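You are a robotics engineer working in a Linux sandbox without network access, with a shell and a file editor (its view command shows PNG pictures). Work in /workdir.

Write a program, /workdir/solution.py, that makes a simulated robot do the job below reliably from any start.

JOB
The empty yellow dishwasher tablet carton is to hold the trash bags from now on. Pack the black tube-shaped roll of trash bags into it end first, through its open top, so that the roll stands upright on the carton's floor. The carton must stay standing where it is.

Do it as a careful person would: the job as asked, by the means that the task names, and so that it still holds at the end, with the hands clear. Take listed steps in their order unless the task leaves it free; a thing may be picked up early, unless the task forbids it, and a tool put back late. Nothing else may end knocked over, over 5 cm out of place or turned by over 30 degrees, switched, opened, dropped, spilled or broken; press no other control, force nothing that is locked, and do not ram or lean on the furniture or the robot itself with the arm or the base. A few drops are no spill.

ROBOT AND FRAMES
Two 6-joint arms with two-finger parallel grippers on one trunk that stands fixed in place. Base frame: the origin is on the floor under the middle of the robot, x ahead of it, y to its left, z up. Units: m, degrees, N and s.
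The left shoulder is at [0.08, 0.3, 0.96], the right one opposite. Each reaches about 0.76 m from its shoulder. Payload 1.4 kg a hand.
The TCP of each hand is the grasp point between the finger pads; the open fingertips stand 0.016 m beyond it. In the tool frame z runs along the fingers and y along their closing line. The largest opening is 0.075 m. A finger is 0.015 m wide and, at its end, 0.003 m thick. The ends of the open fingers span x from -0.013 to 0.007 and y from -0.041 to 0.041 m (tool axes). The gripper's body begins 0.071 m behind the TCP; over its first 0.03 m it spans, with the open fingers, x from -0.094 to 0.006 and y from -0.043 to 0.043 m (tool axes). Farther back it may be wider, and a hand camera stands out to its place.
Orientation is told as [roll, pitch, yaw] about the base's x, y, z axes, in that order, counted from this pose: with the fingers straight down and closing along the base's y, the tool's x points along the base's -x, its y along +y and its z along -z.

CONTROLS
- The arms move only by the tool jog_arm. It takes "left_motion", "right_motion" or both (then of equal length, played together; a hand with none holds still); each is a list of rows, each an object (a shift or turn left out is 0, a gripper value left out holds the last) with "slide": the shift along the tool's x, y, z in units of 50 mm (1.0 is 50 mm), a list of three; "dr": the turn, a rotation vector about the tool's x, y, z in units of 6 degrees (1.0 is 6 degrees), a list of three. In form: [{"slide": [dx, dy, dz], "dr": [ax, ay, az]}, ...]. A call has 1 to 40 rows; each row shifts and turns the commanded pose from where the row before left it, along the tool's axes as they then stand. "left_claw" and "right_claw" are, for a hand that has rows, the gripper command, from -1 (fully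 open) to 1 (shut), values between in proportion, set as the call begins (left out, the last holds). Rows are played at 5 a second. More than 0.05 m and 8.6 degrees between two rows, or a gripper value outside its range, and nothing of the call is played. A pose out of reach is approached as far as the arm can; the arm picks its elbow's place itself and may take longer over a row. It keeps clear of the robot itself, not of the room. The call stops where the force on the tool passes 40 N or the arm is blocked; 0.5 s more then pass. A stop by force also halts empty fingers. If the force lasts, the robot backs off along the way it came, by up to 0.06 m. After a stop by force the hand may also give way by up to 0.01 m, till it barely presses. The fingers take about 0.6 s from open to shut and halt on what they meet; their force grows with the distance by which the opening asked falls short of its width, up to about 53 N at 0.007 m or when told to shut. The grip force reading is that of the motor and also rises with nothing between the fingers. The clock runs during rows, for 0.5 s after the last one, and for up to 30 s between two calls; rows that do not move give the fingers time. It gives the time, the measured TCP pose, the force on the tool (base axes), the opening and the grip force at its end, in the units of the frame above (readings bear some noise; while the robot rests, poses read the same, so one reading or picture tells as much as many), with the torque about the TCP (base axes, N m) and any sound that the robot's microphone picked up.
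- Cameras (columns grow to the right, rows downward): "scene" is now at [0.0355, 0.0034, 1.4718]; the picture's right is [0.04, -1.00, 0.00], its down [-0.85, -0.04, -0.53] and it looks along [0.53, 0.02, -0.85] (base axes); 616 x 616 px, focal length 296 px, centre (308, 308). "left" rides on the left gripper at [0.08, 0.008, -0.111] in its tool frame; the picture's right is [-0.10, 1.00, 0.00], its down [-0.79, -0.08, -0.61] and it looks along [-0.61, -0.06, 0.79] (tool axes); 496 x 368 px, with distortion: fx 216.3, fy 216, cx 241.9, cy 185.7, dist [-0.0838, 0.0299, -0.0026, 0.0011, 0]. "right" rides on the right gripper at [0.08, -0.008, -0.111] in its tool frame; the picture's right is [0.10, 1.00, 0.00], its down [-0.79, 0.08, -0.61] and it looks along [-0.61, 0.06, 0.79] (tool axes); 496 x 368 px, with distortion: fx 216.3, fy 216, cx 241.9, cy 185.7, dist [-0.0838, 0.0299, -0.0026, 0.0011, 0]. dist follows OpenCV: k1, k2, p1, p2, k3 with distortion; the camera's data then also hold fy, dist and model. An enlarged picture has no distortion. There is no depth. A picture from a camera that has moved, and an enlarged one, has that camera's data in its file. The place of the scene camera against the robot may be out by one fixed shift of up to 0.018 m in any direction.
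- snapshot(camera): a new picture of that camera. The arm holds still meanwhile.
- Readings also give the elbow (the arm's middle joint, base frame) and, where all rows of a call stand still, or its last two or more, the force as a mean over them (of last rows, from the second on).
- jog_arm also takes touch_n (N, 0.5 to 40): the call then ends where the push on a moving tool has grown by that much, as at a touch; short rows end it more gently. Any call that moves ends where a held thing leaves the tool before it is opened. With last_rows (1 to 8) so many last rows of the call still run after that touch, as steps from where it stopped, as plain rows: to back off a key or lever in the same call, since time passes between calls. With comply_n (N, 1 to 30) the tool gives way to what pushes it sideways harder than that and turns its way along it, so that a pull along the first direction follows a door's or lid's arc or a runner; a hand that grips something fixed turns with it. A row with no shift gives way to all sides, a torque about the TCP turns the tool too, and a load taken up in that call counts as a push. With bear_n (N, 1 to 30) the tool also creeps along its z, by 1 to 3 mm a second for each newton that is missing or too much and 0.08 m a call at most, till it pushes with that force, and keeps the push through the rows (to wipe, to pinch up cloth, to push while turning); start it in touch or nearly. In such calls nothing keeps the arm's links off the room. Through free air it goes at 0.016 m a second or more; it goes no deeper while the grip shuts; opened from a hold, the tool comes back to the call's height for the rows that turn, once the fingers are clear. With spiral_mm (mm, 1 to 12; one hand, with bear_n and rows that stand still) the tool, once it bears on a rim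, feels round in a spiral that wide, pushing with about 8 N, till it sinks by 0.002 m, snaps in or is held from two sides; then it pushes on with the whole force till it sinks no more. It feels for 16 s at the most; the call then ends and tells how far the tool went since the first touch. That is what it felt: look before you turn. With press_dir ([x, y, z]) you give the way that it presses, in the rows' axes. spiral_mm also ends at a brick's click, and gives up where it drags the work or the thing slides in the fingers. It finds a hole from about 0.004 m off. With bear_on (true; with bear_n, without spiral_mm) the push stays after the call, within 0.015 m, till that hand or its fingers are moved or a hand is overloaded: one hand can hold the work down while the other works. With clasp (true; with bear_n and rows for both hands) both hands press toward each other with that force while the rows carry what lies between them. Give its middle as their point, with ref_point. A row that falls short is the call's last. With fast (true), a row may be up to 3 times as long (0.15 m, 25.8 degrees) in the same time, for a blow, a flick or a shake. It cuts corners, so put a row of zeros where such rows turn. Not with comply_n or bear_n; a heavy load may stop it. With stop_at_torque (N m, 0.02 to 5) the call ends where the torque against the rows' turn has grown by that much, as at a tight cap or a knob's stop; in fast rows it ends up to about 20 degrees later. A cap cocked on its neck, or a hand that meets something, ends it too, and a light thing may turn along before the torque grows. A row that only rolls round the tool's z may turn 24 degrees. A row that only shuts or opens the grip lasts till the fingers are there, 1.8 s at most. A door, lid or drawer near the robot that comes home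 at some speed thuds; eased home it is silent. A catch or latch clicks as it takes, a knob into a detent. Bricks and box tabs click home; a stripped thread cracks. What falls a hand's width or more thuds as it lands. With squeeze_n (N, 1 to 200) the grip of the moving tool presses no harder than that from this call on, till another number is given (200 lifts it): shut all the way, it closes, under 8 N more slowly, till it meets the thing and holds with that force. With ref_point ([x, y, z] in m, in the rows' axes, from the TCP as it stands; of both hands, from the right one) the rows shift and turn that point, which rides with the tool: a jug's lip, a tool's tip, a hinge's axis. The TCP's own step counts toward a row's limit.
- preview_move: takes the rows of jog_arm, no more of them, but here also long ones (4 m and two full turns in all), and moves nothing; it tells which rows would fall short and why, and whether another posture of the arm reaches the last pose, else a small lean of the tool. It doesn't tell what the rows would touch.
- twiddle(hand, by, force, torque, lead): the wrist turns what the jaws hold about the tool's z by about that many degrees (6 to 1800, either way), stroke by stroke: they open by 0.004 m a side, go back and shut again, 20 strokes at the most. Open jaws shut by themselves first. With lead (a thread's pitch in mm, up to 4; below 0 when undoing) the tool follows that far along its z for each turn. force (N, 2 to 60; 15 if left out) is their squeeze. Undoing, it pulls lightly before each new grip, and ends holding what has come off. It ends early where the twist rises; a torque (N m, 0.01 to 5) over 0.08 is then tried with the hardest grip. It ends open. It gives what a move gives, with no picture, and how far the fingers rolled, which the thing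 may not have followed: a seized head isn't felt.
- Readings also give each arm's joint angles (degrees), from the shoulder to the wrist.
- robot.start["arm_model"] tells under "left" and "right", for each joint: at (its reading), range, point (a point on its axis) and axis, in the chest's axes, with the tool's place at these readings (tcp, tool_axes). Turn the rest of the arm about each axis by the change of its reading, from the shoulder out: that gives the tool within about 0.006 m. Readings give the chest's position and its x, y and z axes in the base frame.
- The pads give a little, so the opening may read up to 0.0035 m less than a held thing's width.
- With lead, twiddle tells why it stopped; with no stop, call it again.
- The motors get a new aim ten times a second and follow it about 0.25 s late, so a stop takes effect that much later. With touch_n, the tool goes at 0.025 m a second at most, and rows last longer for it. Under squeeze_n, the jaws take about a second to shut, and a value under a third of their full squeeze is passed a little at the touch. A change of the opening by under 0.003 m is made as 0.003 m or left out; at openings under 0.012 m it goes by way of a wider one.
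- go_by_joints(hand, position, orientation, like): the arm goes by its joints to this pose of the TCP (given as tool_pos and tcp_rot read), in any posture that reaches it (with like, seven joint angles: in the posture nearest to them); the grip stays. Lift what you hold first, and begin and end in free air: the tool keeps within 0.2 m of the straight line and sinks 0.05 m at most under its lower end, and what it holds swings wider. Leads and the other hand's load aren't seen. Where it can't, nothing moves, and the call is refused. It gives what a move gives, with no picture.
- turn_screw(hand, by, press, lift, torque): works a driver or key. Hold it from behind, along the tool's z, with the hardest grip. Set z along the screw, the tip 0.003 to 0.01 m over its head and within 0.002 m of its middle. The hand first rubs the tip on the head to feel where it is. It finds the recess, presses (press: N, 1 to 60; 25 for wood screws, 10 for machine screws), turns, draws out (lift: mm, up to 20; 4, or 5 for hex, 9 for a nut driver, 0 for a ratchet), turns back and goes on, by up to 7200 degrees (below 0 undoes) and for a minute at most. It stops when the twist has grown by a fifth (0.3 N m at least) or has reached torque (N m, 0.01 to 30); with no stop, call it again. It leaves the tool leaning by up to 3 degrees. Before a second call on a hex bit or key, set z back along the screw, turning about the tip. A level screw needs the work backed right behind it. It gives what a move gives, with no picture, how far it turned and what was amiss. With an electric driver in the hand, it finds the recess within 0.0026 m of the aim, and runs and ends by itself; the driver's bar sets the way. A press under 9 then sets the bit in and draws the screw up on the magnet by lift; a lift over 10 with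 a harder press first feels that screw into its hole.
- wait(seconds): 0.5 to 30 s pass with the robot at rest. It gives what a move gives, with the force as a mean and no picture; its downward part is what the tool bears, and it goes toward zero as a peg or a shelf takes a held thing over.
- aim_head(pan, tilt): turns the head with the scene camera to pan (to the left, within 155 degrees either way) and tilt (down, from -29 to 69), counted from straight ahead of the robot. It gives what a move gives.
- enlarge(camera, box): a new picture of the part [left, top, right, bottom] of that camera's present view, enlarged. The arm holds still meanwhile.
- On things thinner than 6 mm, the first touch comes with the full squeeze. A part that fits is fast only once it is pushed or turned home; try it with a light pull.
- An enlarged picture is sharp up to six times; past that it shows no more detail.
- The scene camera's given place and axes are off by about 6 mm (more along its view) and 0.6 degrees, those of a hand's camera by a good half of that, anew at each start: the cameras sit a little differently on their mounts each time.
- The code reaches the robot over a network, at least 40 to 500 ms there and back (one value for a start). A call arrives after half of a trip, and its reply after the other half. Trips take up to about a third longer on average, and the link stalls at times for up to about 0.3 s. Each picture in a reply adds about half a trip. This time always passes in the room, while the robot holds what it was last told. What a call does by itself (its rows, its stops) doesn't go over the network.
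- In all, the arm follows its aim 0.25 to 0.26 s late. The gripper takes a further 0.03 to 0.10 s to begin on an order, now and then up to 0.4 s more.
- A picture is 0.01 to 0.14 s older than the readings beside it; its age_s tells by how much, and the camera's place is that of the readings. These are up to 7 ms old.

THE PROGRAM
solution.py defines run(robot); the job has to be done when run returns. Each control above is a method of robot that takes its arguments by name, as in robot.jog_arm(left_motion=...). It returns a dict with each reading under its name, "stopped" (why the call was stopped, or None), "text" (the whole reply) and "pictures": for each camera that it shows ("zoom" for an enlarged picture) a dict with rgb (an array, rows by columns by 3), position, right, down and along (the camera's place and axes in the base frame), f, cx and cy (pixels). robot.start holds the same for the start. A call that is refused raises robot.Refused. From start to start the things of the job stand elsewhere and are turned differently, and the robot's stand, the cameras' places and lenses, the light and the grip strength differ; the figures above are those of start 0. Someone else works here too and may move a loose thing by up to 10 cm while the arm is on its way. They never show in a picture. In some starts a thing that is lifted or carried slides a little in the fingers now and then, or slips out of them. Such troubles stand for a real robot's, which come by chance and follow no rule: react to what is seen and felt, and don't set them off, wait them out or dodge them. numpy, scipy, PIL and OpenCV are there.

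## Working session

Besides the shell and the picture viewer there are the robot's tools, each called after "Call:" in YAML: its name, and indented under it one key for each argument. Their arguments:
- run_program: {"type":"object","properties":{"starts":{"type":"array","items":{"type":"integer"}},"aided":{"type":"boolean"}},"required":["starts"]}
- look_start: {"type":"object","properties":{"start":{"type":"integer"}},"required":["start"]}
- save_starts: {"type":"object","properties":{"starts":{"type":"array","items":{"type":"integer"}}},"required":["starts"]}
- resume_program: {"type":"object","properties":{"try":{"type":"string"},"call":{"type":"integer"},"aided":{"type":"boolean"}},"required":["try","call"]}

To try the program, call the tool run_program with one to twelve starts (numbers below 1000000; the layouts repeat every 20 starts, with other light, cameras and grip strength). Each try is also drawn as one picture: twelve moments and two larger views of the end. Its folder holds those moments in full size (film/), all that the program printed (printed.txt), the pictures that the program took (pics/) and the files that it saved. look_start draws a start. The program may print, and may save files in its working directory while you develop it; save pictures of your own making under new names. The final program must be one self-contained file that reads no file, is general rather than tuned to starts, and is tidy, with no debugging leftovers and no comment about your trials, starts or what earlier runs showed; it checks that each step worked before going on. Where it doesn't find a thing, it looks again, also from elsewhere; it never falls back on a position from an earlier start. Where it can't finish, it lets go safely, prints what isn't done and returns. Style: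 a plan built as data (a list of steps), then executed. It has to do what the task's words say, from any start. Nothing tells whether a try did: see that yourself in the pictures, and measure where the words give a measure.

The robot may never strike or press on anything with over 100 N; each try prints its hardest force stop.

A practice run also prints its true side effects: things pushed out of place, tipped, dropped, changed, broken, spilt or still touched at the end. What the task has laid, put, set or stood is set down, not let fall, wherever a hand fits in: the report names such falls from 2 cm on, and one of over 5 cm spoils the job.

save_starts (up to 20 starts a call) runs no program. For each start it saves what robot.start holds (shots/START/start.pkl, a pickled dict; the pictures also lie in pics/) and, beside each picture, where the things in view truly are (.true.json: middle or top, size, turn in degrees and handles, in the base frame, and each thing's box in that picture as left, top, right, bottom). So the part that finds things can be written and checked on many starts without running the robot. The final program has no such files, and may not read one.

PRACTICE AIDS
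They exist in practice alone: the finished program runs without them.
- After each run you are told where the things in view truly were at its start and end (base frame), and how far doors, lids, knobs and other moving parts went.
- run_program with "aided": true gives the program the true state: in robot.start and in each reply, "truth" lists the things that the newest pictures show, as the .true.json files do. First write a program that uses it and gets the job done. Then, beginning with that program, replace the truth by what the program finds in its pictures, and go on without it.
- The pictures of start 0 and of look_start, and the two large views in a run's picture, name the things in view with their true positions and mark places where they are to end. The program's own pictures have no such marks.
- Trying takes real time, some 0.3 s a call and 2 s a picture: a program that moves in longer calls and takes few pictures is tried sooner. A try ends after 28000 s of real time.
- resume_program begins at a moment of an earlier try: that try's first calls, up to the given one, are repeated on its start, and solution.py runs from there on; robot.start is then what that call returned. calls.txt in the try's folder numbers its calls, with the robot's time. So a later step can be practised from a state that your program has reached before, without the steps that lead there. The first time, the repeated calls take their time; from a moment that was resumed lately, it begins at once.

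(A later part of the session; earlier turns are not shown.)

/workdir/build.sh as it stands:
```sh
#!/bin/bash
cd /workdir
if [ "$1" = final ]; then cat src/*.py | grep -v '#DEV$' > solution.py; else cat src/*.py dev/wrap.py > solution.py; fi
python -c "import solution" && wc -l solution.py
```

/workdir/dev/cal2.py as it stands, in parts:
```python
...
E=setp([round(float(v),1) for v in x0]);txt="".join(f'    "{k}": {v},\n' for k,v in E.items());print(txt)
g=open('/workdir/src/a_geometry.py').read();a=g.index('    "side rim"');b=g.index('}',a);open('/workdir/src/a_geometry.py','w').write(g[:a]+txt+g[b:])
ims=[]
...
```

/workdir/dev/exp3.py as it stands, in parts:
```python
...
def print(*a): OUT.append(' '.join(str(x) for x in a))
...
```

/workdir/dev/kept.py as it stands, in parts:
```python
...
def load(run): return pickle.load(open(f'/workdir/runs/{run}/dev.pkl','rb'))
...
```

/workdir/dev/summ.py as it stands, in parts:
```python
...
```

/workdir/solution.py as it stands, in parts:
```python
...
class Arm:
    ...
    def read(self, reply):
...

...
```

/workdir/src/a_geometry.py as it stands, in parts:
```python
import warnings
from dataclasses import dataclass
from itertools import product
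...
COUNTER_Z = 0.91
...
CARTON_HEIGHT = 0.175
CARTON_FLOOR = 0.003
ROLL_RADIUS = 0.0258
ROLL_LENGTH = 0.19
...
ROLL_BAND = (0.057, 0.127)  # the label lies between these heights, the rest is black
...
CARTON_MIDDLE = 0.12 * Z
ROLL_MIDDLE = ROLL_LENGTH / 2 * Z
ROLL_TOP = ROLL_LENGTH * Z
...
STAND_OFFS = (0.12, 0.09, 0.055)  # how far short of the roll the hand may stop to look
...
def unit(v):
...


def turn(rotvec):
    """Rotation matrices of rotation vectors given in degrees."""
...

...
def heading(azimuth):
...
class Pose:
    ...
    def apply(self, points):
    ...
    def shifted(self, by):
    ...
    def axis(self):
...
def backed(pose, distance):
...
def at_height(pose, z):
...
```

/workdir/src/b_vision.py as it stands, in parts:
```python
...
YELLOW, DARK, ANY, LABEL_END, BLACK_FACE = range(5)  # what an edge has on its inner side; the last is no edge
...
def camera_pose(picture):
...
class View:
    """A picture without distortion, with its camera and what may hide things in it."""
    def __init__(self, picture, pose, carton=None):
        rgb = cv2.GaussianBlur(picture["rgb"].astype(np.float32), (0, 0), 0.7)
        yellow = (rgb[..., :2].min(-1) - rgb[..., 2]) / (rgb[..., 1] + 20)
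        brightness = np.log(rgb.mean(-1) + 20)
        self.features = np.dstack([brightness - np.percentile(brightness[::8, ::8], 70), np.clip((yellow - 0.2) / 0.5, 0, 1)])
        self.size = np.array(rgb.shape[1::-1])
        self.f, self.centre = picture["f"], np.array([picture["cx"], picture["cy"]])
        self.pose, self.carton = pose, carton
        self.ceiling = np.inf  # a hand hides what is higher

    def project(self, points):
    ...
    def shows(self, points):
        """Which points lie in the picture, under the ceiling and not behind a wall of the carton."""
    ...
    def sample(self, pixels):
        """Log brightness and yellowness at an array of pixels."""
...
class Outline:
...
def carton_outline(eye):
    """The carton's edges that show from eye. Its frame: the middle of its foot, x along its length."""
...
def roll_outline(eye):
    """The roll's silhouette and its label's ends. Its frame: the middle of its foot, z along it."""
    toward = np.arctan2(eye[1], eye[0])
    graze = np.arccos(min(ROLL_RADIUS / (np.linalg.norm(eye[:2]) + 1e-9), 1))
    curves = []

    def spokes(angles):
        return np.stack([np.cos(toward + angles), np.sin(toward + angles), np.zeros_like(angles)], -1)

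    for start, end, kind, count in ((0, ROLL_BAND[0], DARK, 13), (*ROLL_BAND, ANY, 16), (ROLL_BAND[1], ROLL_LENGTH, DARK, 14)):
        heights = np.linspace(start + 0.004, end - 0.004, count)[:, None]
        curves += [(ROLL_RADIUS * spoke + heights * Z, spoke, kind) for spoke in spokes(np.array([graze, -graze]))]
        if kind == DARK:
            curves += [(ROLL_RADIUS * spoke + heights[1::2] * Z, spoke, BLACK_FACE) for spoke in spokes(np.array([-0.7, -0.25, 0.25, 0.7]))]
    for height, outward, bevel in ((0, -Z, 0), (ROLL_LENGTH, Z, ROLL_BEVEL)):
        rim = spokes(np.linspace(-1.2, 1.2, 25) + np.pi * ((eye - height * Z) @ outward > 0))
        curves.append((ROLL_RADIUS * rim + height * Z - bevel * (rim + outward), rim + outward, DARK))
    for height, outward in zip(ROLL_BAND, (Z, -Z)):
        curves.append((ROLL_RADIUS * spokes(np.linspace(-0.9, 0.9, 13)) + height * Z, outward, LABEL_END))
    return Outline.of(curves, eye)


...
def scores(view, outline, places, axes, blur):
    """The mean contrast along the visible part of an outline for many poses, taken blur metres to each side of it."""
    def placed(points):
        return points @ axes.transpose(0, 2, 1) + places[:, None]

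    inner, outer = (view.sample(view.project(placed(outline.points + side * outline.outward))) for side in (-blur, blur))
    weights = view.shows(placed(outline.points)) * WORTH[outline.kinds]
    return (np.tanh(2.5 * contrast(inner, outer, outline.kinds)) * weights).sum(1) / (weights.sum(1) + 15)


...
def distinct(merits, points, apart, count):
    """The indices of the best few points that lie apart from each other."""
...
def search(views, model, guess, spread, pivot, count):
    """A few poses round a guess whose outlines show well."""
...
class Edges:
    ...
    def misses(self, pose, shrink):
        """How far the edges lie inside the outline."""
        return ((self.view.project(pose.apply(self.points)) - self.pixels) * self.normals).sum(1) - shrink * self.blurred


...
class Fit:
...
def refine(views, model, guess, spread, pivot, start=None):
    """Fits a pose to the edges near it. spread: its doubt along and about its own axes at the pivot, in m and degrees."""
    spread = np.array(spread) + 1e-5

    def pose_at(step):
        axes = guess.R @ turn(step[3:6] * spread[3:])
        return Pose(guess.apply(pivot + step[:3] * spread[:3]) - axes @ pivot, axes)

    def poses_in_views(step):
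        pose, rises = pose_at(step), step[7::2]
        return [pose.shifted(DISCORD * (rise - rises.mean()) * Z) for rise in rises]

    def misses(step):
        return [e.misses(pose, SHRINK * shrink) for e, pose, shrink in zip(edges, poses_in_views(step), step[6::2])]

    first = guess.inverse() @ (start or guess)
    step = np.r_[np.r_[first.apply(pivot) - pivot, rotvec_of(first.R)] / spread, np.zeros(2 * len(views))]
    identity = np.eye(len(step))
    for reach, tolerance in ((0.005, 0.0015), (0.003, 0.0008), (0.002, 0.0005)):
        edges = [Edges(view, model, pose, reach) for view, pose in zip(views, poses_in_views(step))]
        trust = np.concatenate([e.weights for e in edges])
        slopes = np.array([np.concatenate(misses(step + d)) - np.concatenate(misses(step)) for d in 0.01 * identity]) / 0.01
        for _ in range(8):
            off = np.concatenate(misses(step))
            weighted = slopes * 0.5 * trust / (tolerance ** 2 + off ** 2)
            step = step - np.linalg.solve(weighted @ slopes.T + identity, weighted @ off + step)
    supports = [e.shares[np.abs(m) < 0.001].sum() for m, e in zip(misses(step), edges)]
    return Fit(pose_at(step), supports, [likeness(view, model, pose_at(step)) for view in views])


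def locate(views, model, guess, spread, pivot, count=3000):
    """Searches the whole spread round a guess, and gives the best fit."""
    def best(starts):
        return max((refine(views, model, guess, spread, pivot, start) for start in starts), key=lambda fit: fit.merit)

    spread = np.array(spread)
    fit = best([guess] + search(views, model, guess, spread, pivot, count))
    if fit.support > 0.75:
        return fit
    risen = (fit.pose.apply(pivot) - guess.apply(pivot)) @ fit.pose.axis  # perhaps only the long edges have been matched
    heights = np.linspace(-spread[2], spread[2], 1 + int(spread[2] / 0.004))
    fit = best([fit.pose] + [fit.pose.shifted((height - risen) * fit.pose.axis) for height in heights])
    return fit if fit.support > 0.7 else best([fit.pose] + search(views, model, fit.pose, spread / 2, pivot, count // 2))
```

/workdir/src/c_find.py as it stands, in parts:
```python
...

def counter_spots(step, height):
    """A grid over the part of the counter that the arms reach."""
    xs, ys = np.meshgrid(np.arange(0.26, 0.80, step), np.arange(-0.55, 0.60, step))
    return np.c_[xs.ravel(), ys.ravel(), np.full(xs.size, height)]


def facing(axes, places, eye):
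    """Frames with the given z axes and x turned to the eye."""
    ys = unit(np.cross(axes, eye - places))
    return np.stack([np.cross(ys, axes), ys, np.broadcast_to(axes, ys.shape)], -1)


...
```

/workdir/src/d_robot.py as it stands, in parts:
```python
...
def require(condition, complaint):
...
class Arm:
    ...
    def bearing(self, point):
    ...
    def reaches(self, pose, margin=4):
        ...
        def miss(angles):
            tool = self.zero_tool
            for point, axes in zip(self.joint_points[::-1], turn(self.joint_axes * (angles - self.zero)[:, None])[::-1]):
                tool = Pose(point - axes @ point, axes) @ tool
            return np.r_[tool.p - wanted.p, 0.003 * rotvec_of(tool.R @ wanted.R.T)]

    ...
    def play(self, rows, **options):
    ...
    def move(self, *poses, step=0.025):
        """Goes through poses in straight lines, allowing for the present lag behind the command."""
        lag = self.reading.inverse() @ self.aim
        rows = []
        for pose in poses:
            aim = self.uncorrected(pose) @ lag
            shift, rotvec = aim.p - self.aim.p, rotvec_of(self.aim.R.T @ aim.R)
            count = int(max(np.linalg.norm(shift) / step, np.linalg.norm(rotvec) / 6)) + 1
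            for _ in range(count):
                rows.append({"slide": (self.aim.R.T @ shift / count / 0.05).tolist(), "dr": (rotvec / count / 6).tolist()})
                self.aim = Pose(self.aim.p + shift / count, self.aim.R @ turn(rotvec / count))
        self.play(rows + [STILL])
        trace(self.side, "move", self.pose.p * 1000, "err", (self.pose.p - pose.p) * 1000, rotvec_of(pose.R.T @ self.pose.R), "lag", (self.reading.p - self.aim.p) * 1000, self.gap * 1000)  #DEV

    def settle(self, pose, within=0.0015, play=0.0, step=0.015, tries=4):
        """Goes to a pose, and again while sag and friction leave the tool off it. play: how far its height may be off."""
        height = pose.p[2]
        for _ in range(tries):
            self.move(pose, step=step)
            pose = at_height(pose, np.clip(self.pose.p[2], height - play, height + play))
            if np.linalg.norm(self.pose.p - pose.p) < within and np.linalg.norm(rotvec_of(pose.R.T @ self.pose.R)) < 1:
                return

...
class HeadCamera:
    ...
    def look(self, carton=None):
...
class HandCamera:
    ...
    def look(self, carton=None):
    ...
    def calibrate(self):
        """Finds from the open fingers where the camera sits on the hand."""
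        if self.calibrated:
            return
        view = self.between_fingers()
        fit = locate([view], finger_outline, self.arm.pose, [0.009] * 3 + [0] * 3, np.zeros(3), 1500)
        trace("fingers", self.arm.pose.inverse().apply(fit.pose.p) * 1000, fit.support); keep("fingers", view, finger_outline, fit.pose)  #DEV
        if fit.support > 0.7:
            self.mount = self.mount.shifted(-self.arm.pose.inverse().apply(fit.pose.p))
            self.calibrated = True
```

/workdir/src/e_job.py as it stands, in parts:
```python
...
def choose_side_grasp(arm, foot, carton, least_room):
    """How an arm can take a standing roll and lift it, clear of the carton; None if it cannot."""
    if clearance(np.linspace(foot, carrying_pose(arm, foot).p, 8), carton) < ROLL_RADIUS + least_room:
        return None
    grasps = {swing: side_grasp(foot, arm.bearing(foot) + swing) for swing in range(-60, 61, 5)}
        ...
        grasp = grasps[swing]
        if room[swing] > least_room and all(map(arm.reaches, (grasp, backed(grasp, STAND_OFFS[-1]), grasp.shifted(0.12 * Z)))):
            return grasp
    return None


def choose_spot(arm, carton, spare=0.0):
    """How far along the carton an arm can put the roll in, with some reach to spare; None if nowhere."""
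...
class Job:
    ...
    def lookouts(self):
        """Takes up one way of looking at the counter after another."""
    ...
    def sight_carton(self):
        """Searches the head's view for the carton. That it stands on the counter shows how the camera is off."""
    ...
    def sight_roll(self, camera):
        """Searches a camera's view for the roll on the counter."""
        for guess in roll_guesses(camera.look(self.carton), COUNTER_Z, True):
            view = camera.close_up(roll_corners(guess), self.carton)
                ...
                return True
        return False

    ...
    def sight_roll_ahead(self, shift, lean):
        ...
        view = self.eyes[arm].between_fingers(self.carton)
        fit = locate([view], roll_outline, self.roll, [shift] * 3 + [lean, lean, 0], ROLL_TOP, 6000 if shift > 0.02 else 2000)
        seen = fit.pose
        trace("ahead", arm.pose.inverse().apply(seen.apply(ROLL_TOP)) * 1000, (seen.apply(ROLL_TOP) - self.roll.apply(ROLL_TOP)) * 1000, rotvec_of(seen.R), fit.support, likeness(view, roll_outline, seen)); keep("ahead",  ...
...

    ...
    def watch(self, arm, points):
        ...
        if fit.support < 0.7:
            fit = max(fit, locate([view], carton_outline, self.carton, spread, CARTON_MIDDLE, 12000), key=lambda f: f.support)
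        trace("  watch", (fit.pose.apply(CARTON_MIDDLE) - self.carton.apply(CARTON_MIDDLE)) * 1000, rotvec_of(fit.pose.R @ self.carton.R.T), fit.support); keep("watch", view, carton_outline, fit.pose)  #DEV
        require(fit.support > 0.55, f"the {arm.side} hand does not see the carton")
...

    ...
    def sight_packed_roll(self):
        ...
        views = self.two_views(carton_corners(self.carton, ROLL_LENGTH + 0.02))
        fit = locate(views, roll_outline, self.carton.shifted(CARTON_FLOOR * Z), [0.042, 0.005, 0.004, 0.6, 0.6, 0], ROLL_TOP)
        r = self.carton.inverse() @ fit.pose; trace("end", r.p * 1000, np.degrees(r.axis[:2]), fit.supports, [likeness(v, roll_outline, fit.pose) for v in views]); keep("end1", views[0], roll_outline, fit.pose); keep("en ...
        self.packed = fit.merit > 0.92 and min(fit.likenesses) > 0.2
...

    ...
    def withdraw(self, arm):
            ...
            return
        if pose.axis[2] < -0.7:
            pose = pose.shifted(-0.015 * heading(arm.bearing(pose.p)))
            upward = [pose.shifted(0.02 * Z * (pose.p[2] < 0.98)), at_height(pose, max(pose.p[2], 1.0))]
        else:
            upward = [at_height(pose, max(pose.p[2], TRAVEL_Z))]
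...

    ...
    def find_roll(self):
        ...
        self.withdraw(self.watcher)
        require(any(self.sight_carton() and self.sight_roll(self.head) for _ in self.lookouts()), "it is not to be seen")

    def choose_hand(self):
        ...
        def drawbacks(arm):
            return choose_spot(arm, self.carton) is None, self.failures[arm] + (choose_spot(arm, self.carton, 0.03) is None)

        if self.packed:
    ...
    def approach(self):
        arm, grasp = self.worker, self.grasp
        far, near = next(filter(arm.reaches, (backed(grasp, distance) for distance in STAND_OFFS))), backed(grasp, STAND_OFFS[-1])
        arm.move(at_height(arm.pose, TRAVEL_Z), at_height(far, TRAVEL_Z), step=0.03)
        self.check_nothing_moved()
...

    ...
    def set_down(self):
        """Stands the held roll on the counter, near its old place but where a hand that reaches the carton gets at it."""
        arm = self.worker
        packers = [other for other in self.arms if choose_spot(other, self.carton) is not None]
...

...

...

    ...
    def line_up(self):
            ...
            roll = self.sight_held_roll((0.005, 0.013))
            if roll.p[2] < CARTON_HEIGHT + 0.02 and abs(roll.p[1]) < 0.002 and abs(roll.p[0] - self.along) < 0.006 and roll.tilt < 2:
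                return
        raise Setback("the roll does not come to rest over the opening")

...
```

```bash
cd /workdir && python dev/summ.py '015*'; grep -h -c "" runs/015*/out.txt | tr '\n' ' '; echo; cat runs/015_start1003/out.txt | cut -c1-190 | head -120
```

```text
015_start1001 grip 30s:20 72s:14 until 71.8 | ahead 3 held 5 sup 0.64 0.73 | err | []
015_start1002 grip 40s:22 until 82.2 | ahead 4 held 5 sup 0.55 0.79 | err | []
015_start1003 grip 57s:24 until 112.0 | ahead 4 held 5 sup 0.68 0.71 | err | []
015_start1004 grip 30s:19 until 77.0 | ahead 3 held 5 sup 0.66 0.64 | err | []
015_start1005 grip 38s:22 until 77.8 | ahead 5 held 4 sup 0.5 0.58 | err | []
015_start1006 grip 36s:24 57s:15 until 79.9 | ahead 4 held 5 sup 0.54 0.57 | err | []
015_start1007 grip 36s:25 64s:16 until 81.0 | ahead 4 held 5 sup 0.51 0.55 | err | []
015_start1008 grip 44s:22 until 84.8 | ahead 5 held 5 sup 0.54 0.81 | err | []
015_start1009 grip 29s:19 until 71.6 | ahead 3 held 5 sup 0.45 0.7 | err | []
015_start1014 grip 46s:24 until 89.1 | ahead 3 held 4 sup 0.71 0.73 | err | []
015_start1023 grip 42s:22 until 91.7 | ahead 4 held 6 sup 0.57 0.73 | err | []
015_start1034 grip 49s:22 until 89.2 | ahead 4 held 5 sup 0.47 0.8 | err | []
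80 82 90 82 82 83 86 90 77 79 93 93 
  0   0.0 == clear the hands
  2   6.5 left move [ 320.4  299.1 1240.6] err [ 0.3 -1.   0.6] [-0.   0.4  0.1] lag [ 0.3 -0.8  0.6] 75.00
  3  11.6 right move [ 318.3 -300.4 1239.5] err [-1.8 -0.5 -0.5] [0.2 0.4 0.1] lag [-1.8 -0.7 -0.5] 75.00
  3  11.6 == find the carton
  6  13.2 carton [547.4 -56.9 909.3] 0.41 0.91
  6  13.2 == find the roll
  8  13.2 roll [447.4 102.7 904. ] 0.75 0.58
  8  13.2 == choose a hand
  8  13.2 hand right -0.00 0.02
  8  13.2 == bring the hand in front of the roll
  9  21.1 right move [ 364.    15.9 1234.9] err [-1.6 -1.7 -5.1] [ 0.5  0.5 -0.1] lag [-2.3 -3.5 -5.6] 75.00
 10  21.1   carton moved [-0.2  0.7 -0. ] 0.42
 13  21.1 roll [550.2  29.  908.7] 0.36 0.41
 14  21.1 roll [447.6 102.4 904.1] 0.76 0.58
 15  28.7 right move [ 367.4   20.2 1113.5] err [ 1.8  2.6 10.5] [-0.7 -1.4 -0.1] lag [-0.4 -0.9  4.9] 75.00
 16  28.7   carton moved [-0.1 -0.   0. ] 0.47
 18  28.7 carton [546.8 -57.7 910.5] 0.33 0.47
 19  28.7 carton [491.4 -22.  923.3] 0.23 0.33
 20  28.7 carton [ 665.3 -115.7  892.3] 0.46 0.14
 22  28.7 roll [447.4 102.5 904. ] 0.71 0.58
 23  28.7 fingers [-0.5 -1.4  4.2] 0.98
 24  28.7 ahead [-14.   -1.1 117.9] [ 1.   1.1 27.8] [ 2.7  1.1 -0. ] 0.85 0.48
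 25  41.6 right move [ 409.    63.4 1071.8] err [-1.7 -1.1 -6.2] [-0.3  0.9 -0.5] lag [-2.5 -3.3 -3.6] 75.00
 26  43.0 right move [ 411.2   65.2 1080.6] err [0.5 0.7 2.6] [ 0.1 -0.3  0.2] lag [-2.  -2.6 -1.1] 75.00
 27  43.0 ahead [-20.    4.2  50.2] [-4.7  0.3 -0.1] [ 2.1 -0.5 -0. ] 0.89 0.52
 27  43.0 == bring the fingers round the roll
 28  46.5 right move [ 451.   105.1 1081.3] err [2.3 1.  3.3] [-0.1 -0.3  0.1] lag [-0.1 -2.6  1.1] 75.00
 29  47.8 right move [ 450.5  105.3 1081.7] err [1.8 1.2 3.7] [-0.  -0.5  0. ] lag [ 1.7 -1.4  4.9] 75.00
 30  49.1 right move [ 449.1  104.7 1076.5] err [ 0.4  0.6 -1.5] [-0.1  0.   0.2] lag [ 2.  -0.7  3.4] 75.00
 31  49.1 ahead [-24.6   1.9  -5.5] [-4.  -1.1 -0.1] [-0.8  0.6 -0. ] 0.88 0.68
 32  51.7 right move [ 450.8  106.3 1070.2] err [ 2.   2.2 -7.8] [-0.2  0.9  0.2] lag [ 3.5  0.8 -5.6] 75.00
 33  53.0 right move [ 448.6  104.6 1078.2] err [-0.2  0.5  0.2] [0.1 0.  0. ] lag [ 3.3  1.3 -5.3] 75.00
 34  53.0 ahead [-23.2  -0.8  -1.2] [ 0.  -0.2  0.6] [-0.3 -0.2 -0. ] 0.96 0.67
 34  53.0 == take hold of the roll
 36  56.6   grip [-23.7   0.5  -0.7] [ 0.6 -0.2] 0.84
 36  56.6 == lift the roll
 37  61.0 right move [ 447.2  104.6 1264. ] err [ -0.5   0.7 -21. ] [0.1 3.7 0.2] lag [  2.3   1.3 -26.9] 50.80
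 38  62.5 right move [ 448.1  104.9 1289. ] err [0.4 1.  4. ] [ 0.  -0.2  0.1] lag [  2.7   2.1 -23. ] 50.80
 39  62.5   grip [-23.7   0.5  -0.7] [ 0.6 -0.2] 0.77 0.79
 39  62.5 == carry the roll over the carton
 40  62.5   carton moved [ 0.   0.3 -0. ] 0.86
 41  67.6 right move [ 538.1  -57.1 1277.5] err [ 7.   2.5 -8.8] [-0.1  1.4 -0.5] lag [  9.    3.1 -32.5] 50.80
 42  68.9 right move [ 529.6  -59.1 1280.2] err [-1.5  0.5 -0.1] [-0.2  0.7  0.1] lag [  8.1   4.1 -32.4] 50.80
 42  68.9 == bring the other hand's camera alongside
 43  74.7 left move [ 482.6   91.6 1122.8] err [1.4 2.8 6. ] [-0.3  0.1 -0.2] lag [1.  2.4 5.2] 75.00
 43  74.7 == line the roll up with the opening
 44  74.7   grip [-23.7   0.5  -0.7] [ 0.6 -0.2] 0.84 0.85
 45  74.7   carton moved [-0.2  0.1  0. ] 0.87
 46  74.7   watch [ 8.2  5.7 11.6] [-0.4 -2.6 -1.5] 0.94
 46  74.7 held [ 32.1  -4.5 202.6] [-0.6  0.4] surprise [-11.5   3.1  -0.1] 1 [0.78 0.74]
 47  81.0 right move [ 527.1  -60.7 1274.1] err [-3.7 -1.2  6.8] [-0.1 -1.   0.6] lag [  4.1   2.2 -26.6] 50.80
 48  82.4 right move [ 530.2  -59.6 1273.8] err [-0.6 -0.1  0.5] [-0.1 -0.8 -0.2] lag [  3.2   1.7 -26.2] 50.80
 49  82.4   grip [-23.7   0.5  -0.7] [ 0.6 -0.2] 0.84 0.84
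 50  82.4   carton moved [-0.  -0.1  0. ] 0.88
 51  82.4   watch [ 0.1 -0.1  0.1] [-0.  -0.1  0. ] 0.92
 51  82.4 held [ 16.4  -1.8 197.5] [0.6 0.5] surprise [-0.6  1.9  0.4] 1 [0.75 0.78]
 52  87.8 right move [ 532.6  -58.3 1266.8] err [1.8 1.3 3.6] [0.  0.2 0.2] lag [  3.9   2.2 -23.1] 50.80
 53  89.1 right move [ 533.9  -57.9 1260. ] err [ 3.1  1.7 -6.8] [-0.   0.9  0.1] lag [  7.1   3.9 -29.8] 50.80
 54  90.4 right move [ 531.5  -59.3 1255.1] err [ 0.7  0.3 -4.9] [-0.1  0.4  0. ] lag [  8.2   4.4 -34.6] 50.80
 55  91.7 right move [ 530.8  -59.6 1256.6] err [-0.  -0.  -0.6] [ 0. -0.  0.] lag [  8.5   4.4 -35.2] 50.80
 56  91.7   grip [-23.7   0.5  -0.7] [ 0.6 -0.2] 0.86 0.90
 57  91.7   carton moved [0.1 0.  0. ] 0.86
 58  91.7   watch [ 0.   0.  -0.1] [0.1 0.1 0.1] 0.88
 58  91.7 held [ 18.1   1.9 179.1] [-0.1 -0.9] surprise [ 0.1 -1.2 -0.3] 1 [0.68 0.78]
 58  91.7 == lower the roll into the carton
 59  98.0 right move [ 528.9  -60.6 1227.9] err [-1.9 -1.   1.7] [ 0.1  0.  -0.4] lag [  5.9   3.4 -34.5] 50.60
 60  98.0   grip [-23.7   0.5  -0.7] [ 0.6 -0.2] 0.85 0.84
 61  98.0   carton moved [ 0.  -0.1  0. ] 0.86
 62  98.0   watch [-0.1  0.2  0. ] [0.  0.1 0. ] 0.87
 62  98.0 held [ 19.5   1.5 151.9] [ 0.3 -0.1] surprise [0.1 0.9 1.3] 1 [0.68 0.71]
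 63 105.6 right move [ 530.9  -59.6 1183. ] err [0.  0.1 1.7] [ 0.2 -0.1 -0. ] lag [  5.    2.9 -33.8] 50.60
 64 105.6   grip [-23.7   0.5  -0.7] [ 0.6 -0.2] 0.85 0.88
 65 105.6   carton moved [ 0.1 -0.   0. ] 0.86
 66 105.6   watch [0.1 0.1 0.3] [-0. -0.  0.] 0.93
 66 105.6 held [ 18.3   1.8 106.2] [-0.3 -0.5] surprise [ 0.  -1.1  0.2] 1 [0.80 0.89]
 67 112.0 right move [ 529.7  -60.1 1133.7] err [-1.3 -0.4  2.4] [-0.3 -0.1  0. ] lag [  2.8   2.3 -32.1] 50.60
 68 112.0   grip [-23.7   0.5  -0.7] [ 0.6 -0.2] 0.80 0.85
 69 115.5 right move [ 527.7  -61.6 1116.8] err [-3.3 -1.9 11.8] [-0.2 -1.3  0.3] lag [ -0.9  -0.3 -21.3] 50.60
 70 117.7 right move [ 530.8  -59.9 1097.2] err [-0.2 -0.2  1.2] [ 0.1 -0.2  0.4] lag [ -1.4  -0.7 -20.1] 50.60
 71 119.0 right move [ 531.4  -59.9 1094.2] err [ 0.4 -0.2  1.2] [-0.  -0.1 -0.1] lag [ -1.1  -1.1 -18.9] 50.60
 71 119.0 lowest 16.72 [16.6  0.4 17.9]
 73 119.0 == let go of the roll
 75 124.3 right move [ 534.2  -58.  1143.9] err [ 1.5  1.5 -1.3] [-0.1 -0.9 -0. ] lag [ 1.7  0.8 -9.2] 74.80
 76 128.5 right move [ 318.6 -300.4 1250.4] err [-1.5 -0.5 10.4] [-0.  -1.2 -0.4] lag [-0.1 -0.6  1.1] 74.80
 76 128.5 == check that the roll stands in the carton
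 77 128.5   carton moved [-0. -0. -0.] 0.89
 78 128.5   watch [ 0.2  0.2 -0.2] [0.1 0.  0. ] 0.94
 78 128.5 end [17.4  1.5  1.3] [-0.1  0.1] [0.79 0.92] [0.59 0.41]
 78 128.5 == clear the hands
 80 137.9 left move [ 323.4  298.  1238.6] err [ 3.3 -2.1 -1.4] [ 0.2 -0.2  0.6] lag [ 2.  -0.4 -2.2] 75.00
```

```bash
cd /workdir && python dev/summ.py '0*' | awk -F'|' '{print $1}' | awk 'NF>5' | cut -c1-120; python dev/summ.py '0*' | wc -l; cat runs/015_start1006/printed.txt; cat runs/015_start1006/calls.txt | sed -n 30,50p | cut -c1-200
```

```text
006_start2 grip 44s:16 54s:21 61s:23 83s:16 89s:19 until 88.9 
006_start46 grip 38s:15 49s:4 73s:1 until 73.2 
007_start200 grip 44s:14 53s:11 until 73.8 
007_start201 grip 44s:15 89s:19 until 88.6 
007_start208 grip 53s:16 111s:15 119s:18 until 118.6 
007_start219 grip 51s:16 56s:14 113s:17 until 112.7 
009_start402 grip 35s:22 40s:16 until 67.5 
009_start403 grip 32s:22 76s:19 122s:22 128s:21 212s:16 217s:18 257s:20 until 266.4 
009_start406 grip 46s:23 84s:18 90s:14 until 89.7 
009_start413 grip 36s:18 52s:5 until 80.0 
009_start418 grip 36s:19 64s:16 77s:9 until 81.7 
011_start512348 grip 31s:22 36s:29 until 62.0 
011_start51243 grip 45s:21 113s:17 173s:21 233s:25 354s:20 367s:15 until 367.4 
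011_start90211 grip 30s:22 66s:26 until 65.9 
013_start449 grip 43s:24 70s:19 until 83.6 
013_start456 grip 56s:21 74s:7 until 114.8 
014_start463 grip 48s:20 103s:24 108s:17 until 149.3 
015_start1001 grip 30s:20 72s:14 until 71.8 
015_start1006 grip 36s:24 57s:15 until 79.9 
015_start1007 grip 36s:25 64s:16 until 81.0 
85
Done: the roll stands in the carton.
30 41.2 s jog_arm
31 41.4 s enlarge
32 42.2 s enlarge
33 45.6 s jog_arm
34 51.2 s jog_arm
35 51.4 s enlarge
36 52.2 s enlarge
37 52.5 s enlarge
38 56.1 s jog_arm
39 57.2 s jog_arm
40 57.4 s enlarge
41 58.2 s enlarge
42 58.6 s enlarge
43 61.5 s jog_arm
44 62.8 s jog_arm
45 63.9 s jog_arm
46 64.9 s jog_arm
47 65.1 s enlarge
48 66.0 s enlarge
49 66.3 s enlarge
50 69.8 s jog_arm
```

```bash
cd /workdir && python - <<'EOF'
import pickle,glob,numpy as np
P=[pickle.load(open(f,'rb')) for f in glob.glob('shots/*/start.pkl')]
print(len(P))
for s in ('left','right'):
    a=np.array([p[s+'_tool_pos'] for p in P]); print(s,a.min(0),a.max(0))
    a=np.array([p[s+'_tcp_rot'] for p in P]); print(s,a.min(0),a.max(0))
a=np.array([p['chest position'] for p in P]); print(a.min(0),a.max(0))
EOF
./build.sh final; python - <<'EOF'
import ast,re
src=open('/workdir/solution.py').read()
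t=ast.parse(src)
names=[]
for n in ast.walk(t):
    if isinstance(n,(ast.FunctionDef,ast.ClassDef)): names.append(n.name)
for n in t.body:
    if isinstance(n,ast.Assign):
        for x in ast.walk(n.targets[0]):
            if isinstance(x,ast.Name): names.append(x.id)
for n in sorted(set(names)):
    c=len(re.findall(r'\b'+n+r'\b',src))
    if c<2: print('unused',n)
for i,l in enumerate(src.split('\n')):
    if len(l)>120: print(i+1,len(l),l[:100])
EOF
python -m pyflakes solution.py 2>&1 | head
```

```text
20
left [0.2666 0.2974 0.8842] [0.3086 0.5821 1.0333]
left [-0.5 -1.  -0.7] [0.6 0.8 0.1]
right [ 0.2353 -0.4609  0.8842] [ 0.3097 -0.2974  1.0351]
right [-0.4 -1.1 -0.5] [0.5 0.7 0.6]
[-1.000e-04 -3.000e-04  9.599e-01] [2.000e-04 2.000e-04 9.601e-01]
1091 solution.py
unused __matmul__
unused run
158 126         self.features = np.dstack([brightness - np.percentile(brightness[::8, ::8], 70), np.clip((ye
253 127     for start, end, kind, count in ((0, ROLL_BAND[0], DARK, 13), (*ROLL_BAND, ANY, 16), (ROLL_BAND[1
257 140             curves += [(ROLL_RADIUS * spoke + heights[1::2] * Z, spoke, BLACK_FACE) for spoke in spo
289 121     inner, outer = (view.sample(view.project(placed(outline.points + side * outline.outward))) for s
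353 121         return ((self.view.project(pose.apply(self.points)) - self.pixels) * self.normals).sum(1) - 
372 122     """Fits a pose to the edges near it. spread: its doubt along and about its own axes at the pivot
392 124         slopes = np.array([np.concatenate(misses(step + d)) - np.concatenate(misses(step)) for d in 
410 121     risen = (fit.pose.apply(pivot) - guess.apply(pivot)) @ fit.pose.axis  # perhaps only the long ed
413 121     return fit if fit.support > 0.7 else best([fit.pose] + search(views, model, fit.pose, spread / 2
529 121             for point, axes in zip(self.joint_points[::-1], turn(self.joint_axes * (angles - self.ze
554 123                 rows.append({"slide": (self.aim.R.T @ shift / count / 0.05).tolist(), "dr": (rotvec 
559 122         """Goes to a pose, and again while sag and friction leave the tool off it. play: how far its
671 127         if room[swing] > least_room and all(map(arm.reaches, (grasp, backed(grasp, STAND_OFFS[-1]), 
792 126         fit = locate([view], roll_outline, self.roll, [shift] * 3 + [lean, lean, 0], ROLL_TOP, 6000 
815 126             fit = max(fit, locate([view], carton_outline, self.carton, spread, CARTON_MIDDLE, 12000)
848 126         fit = locate(views, roll_outline, self.carton.shifted(CARTON_FLOOR * Z), [0.042, 0.005, 0.00
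887 121         require(any(self.sight_carton() and self.sight_roll(self.head) for _ in self.lookouts()), "i
892 124             return choose_spot(arm, self.carton) is None, self.failures[arm] + (choose_spot(arm, sel
907 130         far, near = next(filter(arm.reaches, (backed(grasp, distance) for distance in STAND_OFFS))),
946 122         """Stands the held roll on the counter, near its old place but where a hand that reaches the
998 133             if roll.p[2] < CARTON_HEIGHT + 0.02 and abs(roll.p[1]) < 0.002 and abs(roll.p[0] - self.
python3.13: No module named pyflakes
```

```bash
cd /workdir && python - <<'EOF'
def sub(p, old, new):
    s=open(p).read(); assert s.count(old)==1, (p, old, s.count(old)); open(p,'w').write(s.replace(old,new))

a='src/a_geometry.py'
sub(a,'import warnings\n','''"""Packs the roll of trash bags upright into the empty carton.

The head camera finds both things by their outlines. One hand takes the standing roll from the side, just under its
top, and carries it over the carton. The other hand's camera watches from the side while the roll is lined up with the
opening and lowered. The carton is never gripped: where it shows in a picture tells where a camera truly is.
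"""
import warnings
''')

b='src/b_vision.py'
sub(b,'''        self.features = np.dstack([brightness - np.percentile(brightness[::8, ::8], 70), np.clip((yellow - 0.2) / 0.5, 0, 1)])
''','''        brightness -= np.percentile(brightness[::8, ::8], 70)
        self.features = np.dstack([brightness, np.clip((yellow - 0.2) / 0.5, 0, 1)])
''')
sub(b,'''    for start, end, kind, count in ((0, ROLL_BAND[0], DARK, 13), (*ROLL_BAND, ANY, 16), (ROLL_BAND[1], ROLL_LENGTH, DARK, 14)):
        heights = np.linspace(start + 0.004, end - 0.004, count)[:, None]
        curves += [(ROLL_RADIUS * spoke + heights * Z, spoke, kind) for spoke in spokes(np.array([graze, -graze]))]
        if kind == DARK:
            curves += [(ROLL_RADIUS * spoke + heights[1::2] * Z, spoke, BLACK_FACE) for spoke in spokes(np.array([-0.7, -0.25, 0.25, 0.7]))]
''','''    sides, face = spokes(np.array([graze, -graze])), spokes(np.array([-0.7, -0.25, 0.25, 0.7]))
    low, high = ROLL_BAND
    for start, end, kind, count in ((0, low, DARK, 13), (low, high, ANY, 16), (high, ROLL_LENGTH, DARK, 14)):
        heights = np.linspace(start + 0.004, end - 0.004, count)[:, None]
        curves += [(ROLL_RADIUS * spoke + heights * Z, spoke, kind) for spoke in sides]
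        if kind == DARK:
            curves += [(ROLL_RADIUS * spoke + heights[1::2] * Z, spoke, BLACK_FACE) for spoke in face]
''')
sub(b,'''    inner, outer = (view.sample(view.project(placed(outline.points + side * outline.outward))) for side in (-blur, blur))
''','''    inner, outer = (view.sample(view.project(placed(outline.points + way * outline.outward))) for way in (-blur, blur))
''')
sub(b,'''        return ((self.view.project(pose.apply(self.points)) - self.pixels) * self.normals).sum(1) - shrink * self.blurred
''','''        pixels = self.view.project(pose.apply(self.points))
        return ((pixels - self.pixels) * self.normals).sum(1) - shrink * self.blurred
''')
sub(b,'''    """Fits a pose to the edges near it. spread: its doubt along and about its own axes at the pivot, in m and degrees."""
''','''    """Fits a pose to the edges near it. spread: its doubt along (m) and about (degrees) its own axes at the pivot."""
''')
sub(b,'''        slopes = np.array([np.concatenate(misses(step + d)) - np.concatenate(misses(step)) for d in 0.01 * identity]) / 0.01
''','''        nudged = np.array([np.concatenate(misses(step + nudge)) for nudge in 0.01 * identity])
        slopes = (nudged - np.concatenate(misses(step))) / 0.01
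''')
sub(b,'''    risen = (fit.pose.apply(pivot) - guess.apply(pivot)) @ fit.pose.axis  # perhaps only the long edges have been matched
''','''    risen = (fit.pose.apply(pivot) - guess.apply(pivot)) @ fit.pose.axis  # perhaps only the long edges are matched
''')
sub(b,'''    return fit if fit.support > 0.7 else best([fit.pose] + search(views, model, fit.pose, spread / 2, pivot, count // 2))
''','''    if fit.support > 0.7:
        return fit
    return best([fit.pose] + search(views, model, fit.pose, spread / 2, pivot, count // 2))
''')

c='src/c_find.py'
s=open(c).read()
s=s[:s.index('def facing(')]+'''def facing(places, eye):
    """Upright frames with their x turned to the eye."""
    xs = unit((eye - places) * [1, 1, 0])
    return np.stack([xs, np.cross(Z, xs), np.broadcast_to(Z, xs.shape)], -1)


def likeliest(merits, places, axes, count):
    """The best few poses that are not the same thing."""
    return [Pose(places[k], axes[k]) for k in distinct(merits, places, 0.04, count) if merits[k] > 0.15]


def carton_guesses(view):
    """Where the carton may stand, likeliest first."""
    eye = view.pose.p
    spots = counter_spots(0.008)
    front = spots + 0.05 * unit((eye - spots) * [1, 1, 0])
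    yellow = view.sample(view.project(front[:, None] + np.linspace(0.1, 0.2, 8)[:, None] * Z))[..., 1]
    spots = spots[yellow.max(1) > 0.6]
    if not len(spots):
        return []
    found = []
    for yaw in range(0, 180, 10):
        axes = facing(spots, eye) @ turn(yaw * Z)
        outline = carton_outline(turn(-yaw * Z) @ [0.45, 0, eye[2] - COUNTER_Z])
        found.append((scores(view, outline, spots, axes, 0.006), spots, axes))
    return likeliest(*map(np.concatenate, zip(*found)), 3)


def roll_guesses(view):
    """Where the roll may stand, likeliest first."""
    eye = view.pose.p
    spots = counter_spots(0.006)
    bare = np.median(view.sample(view.project(spots[::7, None] + ROLL_MIDDLE))[..., 0])
    probes = spots[:, None] + ROLL_MIDDLE + np.array([0.05, 0.065, 0.08, -0.05, -0.065, -0.08])[:, None] * Z
    dark = view.sample(view.project(probes))[..., 0] < bare - 0.4
    spots = spots[(dark.sum(1) >= 2) & ((view.shows(probes) & ~dark).sum(1) <= 2)]
    if not len(spots):
        return []
    axes = facing(spots, eye)
    outline = roll_outline(np.mean((eye - spots)[:, None] @ axes, axis=(0, 1)))
    return likeliest(scores(view, outline, spots, axes, 0.006), spots, axes, 4)
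'''
s=s.replace('def counter_spots(step, height):','def counter_spots(step):').replace('np.full(xs.size, height)','np.full(xs.size, COUNTER_Z)')
open(c,'w').write(s)

d='src/d_robot.py'
sub(d,'''            for point, axes in zip(self.joint_points[::-1], turn(self.joint_axes * (angles - self.zero)[:, None])[::-1]):
''','''            turns = turn(self.joint_axes * (angles - self.zero)[:, None])
            for point, axes in zip(self.joint_points[::-1], turns[::-1]):
''')
sub(d,'''            for _ in range(count):
                rows.append({"slide": (self.aim.R.T @ shift / count / 0.05).tolist(), "dr": (rotvec / count / 6).tolist()})
                self.aim = Pose(self.aim.p + shift / count, self.aim.R @ turn(rotvec / count))
''','''            shift, rotvec = shift / count, rotvec / count
            for _ in range(count):
                rows.append({"slide": (self.aim.R.T @ shift / 0.05).tolist(), "dr": (rotvec / 6).tolist()})
                self.aim = Pose(self.aim.p + shift, self.aim.R @ turn(rotvec))
''')
sub(d,'''        """Goes to a pose, and again while sag and friction leave the tool off it. play: how far its height may be off."""
''','''        """Goes to a pose, and again while sag and friction leave the tool off it. Its height may be off by play."""
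''')

e='src/e_job.py'
sub(e,'''        if room[swing] > least_room and all(map(arm.reaches, (grasp, backed(grasp, STAND_OFFS[-1]), grasp.shifted(0.12 * Z)))):
''','''        way = grasp, backed(grasp, STAND_OFFS[-1]), grasp.shifted(0.12 * Z)
        if room[swing] > least_room and all(map(arm.reaches, way)):
''')
sub(e,'roll_guesses(camera.look(self.carton), COUNTER_Z, True)','roll_guesses(camera.look(self.carton))')
sub(e,'''        fit = locate([view], roll_outline, self.roll, [shift] * 3 + [lean, lean, 0], ROLL_TOP, 6000 if shift > 0.02 else 2000)
''','''        spread = [shift] * 3 + [lean, lean, 0]
        fit = locate([view], roll_outline, self.roll, spread, ROLL_TOP, 6000 if shift > 0.02 else 2000)
''')
sub(e,'''            fit = max(fit, locate([view], carton_outline, self.carton, spread, CARTON_MIDDLE, 12000), key=lambda f: f.support)
''','''            sought = locate([view], carton_outline, self.carton, spread, CARTON_MIDDLE, 12000)
            fit = sought if sought.support > fit.support else fit
''')
sub(e,'''        fit = locate(views, roll_outline, self.carton.shifted(CARTON_FLOOR * Z), [0.042, 0.005, 0.004, 0.6, 0.6, 0], ROLL_TOP)
''','''        upright = self.carton.shifted(CARTON_FLOOR * Z)
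        fit = locate(views, roll_outline, upright, [0.042, 0.005, 0.004, 0.6, 0.6, 0], ROLL_TOP)
''')
sub(e,'''        require(any(self.sight_carton() and self.sight_roll(self.head) for _ in self.lookouts()), "it is not to be seen")
''','''        sightings = (self.sight_carton() and self.sight_roll(self.head) for _ in self.lookouts())
        require(any(sightings), "it is not to be seen standing")
''')
sub(e,'''            return choose_spot(arm, self.carton) is None, self.failures[arm] + (choose_spot(arm, self.carton, 0.03) is None)
''','''            out_of_reach, stretched = (choose_spot(arm, self.carton, spare) is None for spare in (0, 0.03))
            return out_of_reach, self.failures[arm] + stretched
''')
sub(e,'''        far, near = next(filter(arm.reaches, (backed(grasp, distance) for distance in STAND_OFFS))), backed(grasp, STAND_OFFS[-1])
''','''        stops = [backed(grasp, distance) for distance in STAND_OFFS]
        far, near = next(filter(arm.reaches, stops), stops[-1]), stops[-1]
''')
sub(e,'''        """Stands the held roll on the counter, near its old place but where a hand that reaches the carton gets at it."""
''','''        """Stands the held roll on the counter, near its old place, where a hand that reaches the carton gets at it."""
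''')
sub(e,'''            if roll.p[2] < CARTON_HEIGHT + 0.02 and abs(roll.p[1]) < 0.002 and abs(roll.p[0] - self.along) < 0.006 and roll.tilt < 2:
''','''            along, across, above = roll.p - [self.along, 0, CARTON_HEIGHT]
            if abs(along) < 0.006 and abs(across) < 0.002 and above < 0.02 and roll.tilt < 2:
''')
sub(e,'''        if pose.axis[2] < -0.7:
            pose = pose.shifted(-0.015 * heading(arm.bearing(pose.p)))
            upward = [pose.shifted(0.02 * Z * (pose.p[2] < 0.98)), at_height(pose, max(pose.p[2], 1.0))]
''','''        if pose.axis[2] < -0.7:  # hanging fingers first get back from the counter's edge and above it
            pose = pose.shifted(-0.015 * heading(arm.bearing(pose.p)))
            upward = [pose.shifted(0.02 * Z * (pose.p[2] < 0.98)), at_height(pose, max(pose.p[2], 1.0))]
''')
EOF
./build.sh final; awk 'length>120{print FILENAME": "FNR}' solution.py; ls dev; grep -l "roll_guesses\|counter_spots\|facing\|likeliest" dev/*.py
```

```text
1110 solution.py
ahead.pkl
cal2.py
cal_carton.py
cal_roll.py
exp1.py
exp2.py
exp3.py
exp_base.py
fing0.py
fing1.py
fix_ref.py
held.py
kept.py
kin.py
logs.py
mk_ref.py
mont.py
reach.py
stage_move.py
stage_neg.py
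summ.py
t_219.py
t_452.py
t_ahead.py
t_ahead2.py
t_end.py
t_find.py
t_fric.py
t_grip.py
t_hand.py
t_held1.py
t_held2.py
t_held3.py
t_held4.py
t_held5.py
t_lay.py
t_plan.py
t_plan2.py
t_reach.py
t_roll.py
t_stat.py
view_ik.py
vis.py
wrap.py
dev/t_find.py
```

```bash
cd /workdir && cat > dev/t_same.py <<'EOF'
"""Old and new finders must agree on the saved starts."""
import glob,pickle,types,sys,numpy as np
def load(files,name):
    m=types.ModuleType(name); sys.modules[name]=m
    exec("\n".join(l for f in files for l in open(f).read().split("\n") if not l.endswith("#DEV")),m.__dict__); return m
old=load(sorted(glob.glob('backup/src_before_carryfix/*.py')),'old'); new=load(sorted(glob.glob('src/*.py')),'new')
worst=0
for f in sorted(glob.glob('shots/*/start.pkl')):
    pic=pickle.load(open(f,'rb'))['pictures']['scene']
    vo,vn=old.View(pic,old.camera_pose(pic)),new.View(pic,new.camera_pose(pic))
    for a,b,mo,mn in ((old.carton_guesses(vo),new.carton_guesses(vn),old.carton_outline,new.carton_outline),(old.roll_guesses(vo,.91,True),new.roll_guesses(vn),old.roll_outline,new.roll_outline)):
        assert len(a)==len(b),f
        for x,y in zip(a,b): worst=max(worst,np.abs(x.p-y.p).max(),np.abs(x.R-y.R).max())
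        if a:
            sp=[.02,.02,.002,.5,.5,0]
            x=old.locate([vo],mo,a[0],sp,old.ROLL_MIDDLE,500); y=new.locate([vn],mn,b[0],sp,new.ROLL_MIDDLE,500)
            worst=max(worst,np.abs(x.pose.p-y.pose.p).max(),abs(x.merit-y.merit))
print('largest difference',worst)
EOF
python dev/t_same.py && ./build.sh
```

```text
largest difference 2.512434704726729e-13
1167 solution.py
```

```bash
cd /workdir && ./build.sh && cat dev/stage_move.py >> solution.py && python -c "import solution" && echo ok
```

```text
1167 solution.py
ok
```

Call:
run_program:
  starts: [464,463,1114,1118]
  aided: true

```text
start 464: the program ran to its end; ended at 116 s after 90 calls; force stops 0; side effects: none; picture: runs/016_start464/film.png
truly, at the start (base frame, m): roll of trash bags middle [0.46, 0.25, 1.005], turned 174.0 degrees; tab box top [0.506, -0.098, 0.913], turned -10.0 degrees; dishwasher tablet box middle [0.506, -0.098, 0.997], turned -10.0 degrees; wide utensil drawer middle [0.565, 0.468, 0.756], slid to 0.0 (shut 0.0, open 0.42); cutlery drawer middle [0.569, -0.147, 0.758], slid to 0.0 (shut 0.0, open 0.42); mug middle [0.655, -0.34, 0.957], turned -130.0 degrees; tumbler middle [0.66, -0.135, 0.956], turned -90.0 degrees; side plate middle [0.713, 0.39, 0.92], turned -90.0 degrees; mug middle [0.73, -0.22, 0.957], turned 140.0 degrees
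truly, at the end (base frame, m): roll of trash bags middle [0.494, -0.097, 1.008], turned 145.0 degrees; tab box top [0.506, -0.098, 0.913], turned -10.0 degrees; dishwasher tablet box middle [0.506, -0.098, 0.997], turned -10.0 degrees
truly, parts that move: wide utensil drawer slides from 0 (shut) to 420 (open) mm: 0 at the start, 0 to 0 on the way, 0 at the end; cutlery drawer slides from 0 (shut) to 420 (open) mm: 0 at the start, 0 to 0 on the way, 0 at the end
Could not bring the hand in front of the roll: the roll has been moved.
Done: the roll stands in the carton.

start 463: the program ran to its end; ended at 157 s after 131 calls; force stops 0; side effects: none; picture: runs/016_start463/film.png
truly, at the start (base frame, m): roll of trash bags middle [0.447, 0.099, 1.005], turned -7.0 degrees; tab box top [0.553, -0.061, 0.913], turned 9.0 degrees; dishwasher tablet box middle [0.553, -0.061, 0.997], turned 9.0 degrees; cutlery drawer middle [0.619, -0.147, 0.758], slid to 0.0 (shut 0.0, open 0.42); wide utensil drawer middle [0.615, 0.468, 0.756], slid to 0.0 (shut 0.0, open 0.42); mug middle [0.705, -0.34, 0.957], turned -130.0 degrees; tumbler middle [0.71, -0.135, 0.956], turned -90.0 degrees
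truly, at the end (base frame, m): roll of trash bags middle [0.535, -0.064, 1.008], turned -21.0 degrees; tab box top [0.553, -0.061, 0.913], turned 9.0 degrees; dishwasher tablet box middle [0.553, -0.061, 0.997], turned 9.0 degrees
truly, parts that move: cutlery drawer slides from 0 (shut) to 420 (open) mm: 0 at the start, 0 to 0 on the way, 0 at the end; wide utensil drawer slides from 0 (shut) to 420 (open) mm: 0 at the start, 0 to 0 on the way, 0 at the end
Could not bring the hand in front of the roll: the roll has been moved.
Could not carry the roll over the carton: the carton is out of this hand's reach.
Done: the roll stands in the carton.

start 1114: the program ran to its end; ended at 149 s after 100 calls; force stops 0; side effects: none; picture: runs/016_start1114/film.png
truly, at the start (base frame, m): roll of trash bags middle [0.581, 0.064, 1.005], turned 79.0 degrees; dishwasher tablet box middle [0.447, -0.179, 0.997], turned -81.0 degrees; cutlery drawer middle [0.569, -0.197, 0.758], slid to 0.0 (shut 0.0, open 0.42); wide utensil drawer middle [0.565, 0.418, 0.756], slid to 0.0 (shut 0.0, open 0.42); mug middle [0.655, -0.39, 0.957], turned -130.0 degrees; tumbler middle [0.66, -0.185, 0.956], turned -90.0 degrees; side plate middle [0.713, 0.34, 0.92], turned -90.0 degrees; mug middle [0.73, -0.27, 0.957], turned 140.0 degrees; spoon middle [0.705, 0.197, 0.919], turned -10.0 degrees
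truly, at the end (base frame, m): roll of trash bags middle [0.447, -0.16, 1.008], turned 52.0 degrees; tab box top [0.447, -0.179, 0.913], turned -81.0 degrees; dishwasher tablet box middle [0.447, -0.179, 0.997], turned -81.0 degrees
truly, parts that move: cutlery drawer slides from 0 (shut) to 420 (open) mm: 0 at the start, 0 to 0 on the way, 0 at the end; wide utensil drawer slides from 0 (shut) to 420 (open) mm: 0 at the start, 0 to 0 on the way, 0 at the end
Could not bring the hand in front of the roll: the roll has been moved.
Could not line the roll up with the opening: the carton is no longer where it was.
Done: the roll stands in the carton.

start 1118: the program ran to its end; ended at 108 s after 85 calls; force stops 0; side effects: none; picture: runs/016_start1118/film.png
truly, at the start (base frame, m): roll of trash bags middle [0.416, 0.123, 1.005], turned -158.0 degrees; wide utensil drawer middle [0.515, 0.418, 0.756], slid to 0.0 (shut 0.0, open 0.42); dishwasher tablet box middle [0.382, -0.132, 0.997], turned 68.0 degrees; side plate middle [0.663, 0.34, 0.92], turned -90.0 degrees; mug middle [0.605, -0.39, 0.957], turned -130.0 degrees; potato middle [0.635, 0.085, 0.939], turned -70.0 degrees; spoon middle [0.655, 0.197, 0.919], turned -10.0 degrees
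truly, at the end (base frame, m): roll of trash bags middle [0.377, -0.147, 1.008], turned -177.0 degrees; dishwasher tablet box middle [0.382, -0.132, 0.997], turned 68.0 degrees; mug middle [0.605, -0.39, 0.957], turned -130.0 degrees; tumbler middle [0.61, -0.185, 0.956], turned -90.0 degrees
truly, parts that move: wide utensil drawer slides from 0 (shut) to 420 (open) mm: 0 at the start, 0 to 0 on the way, 0 at the end; cutlery drawer slides from 0 (shut) to 420 (open) mm: 0 at the start, 0 to 0 on the way, 0 at the end
Could not bring the hand in front of the roll: the roll has been moved.
Could not line the roll up with the opening: the carton is no longer where it was.
Done: the roll stands in the carton.
```

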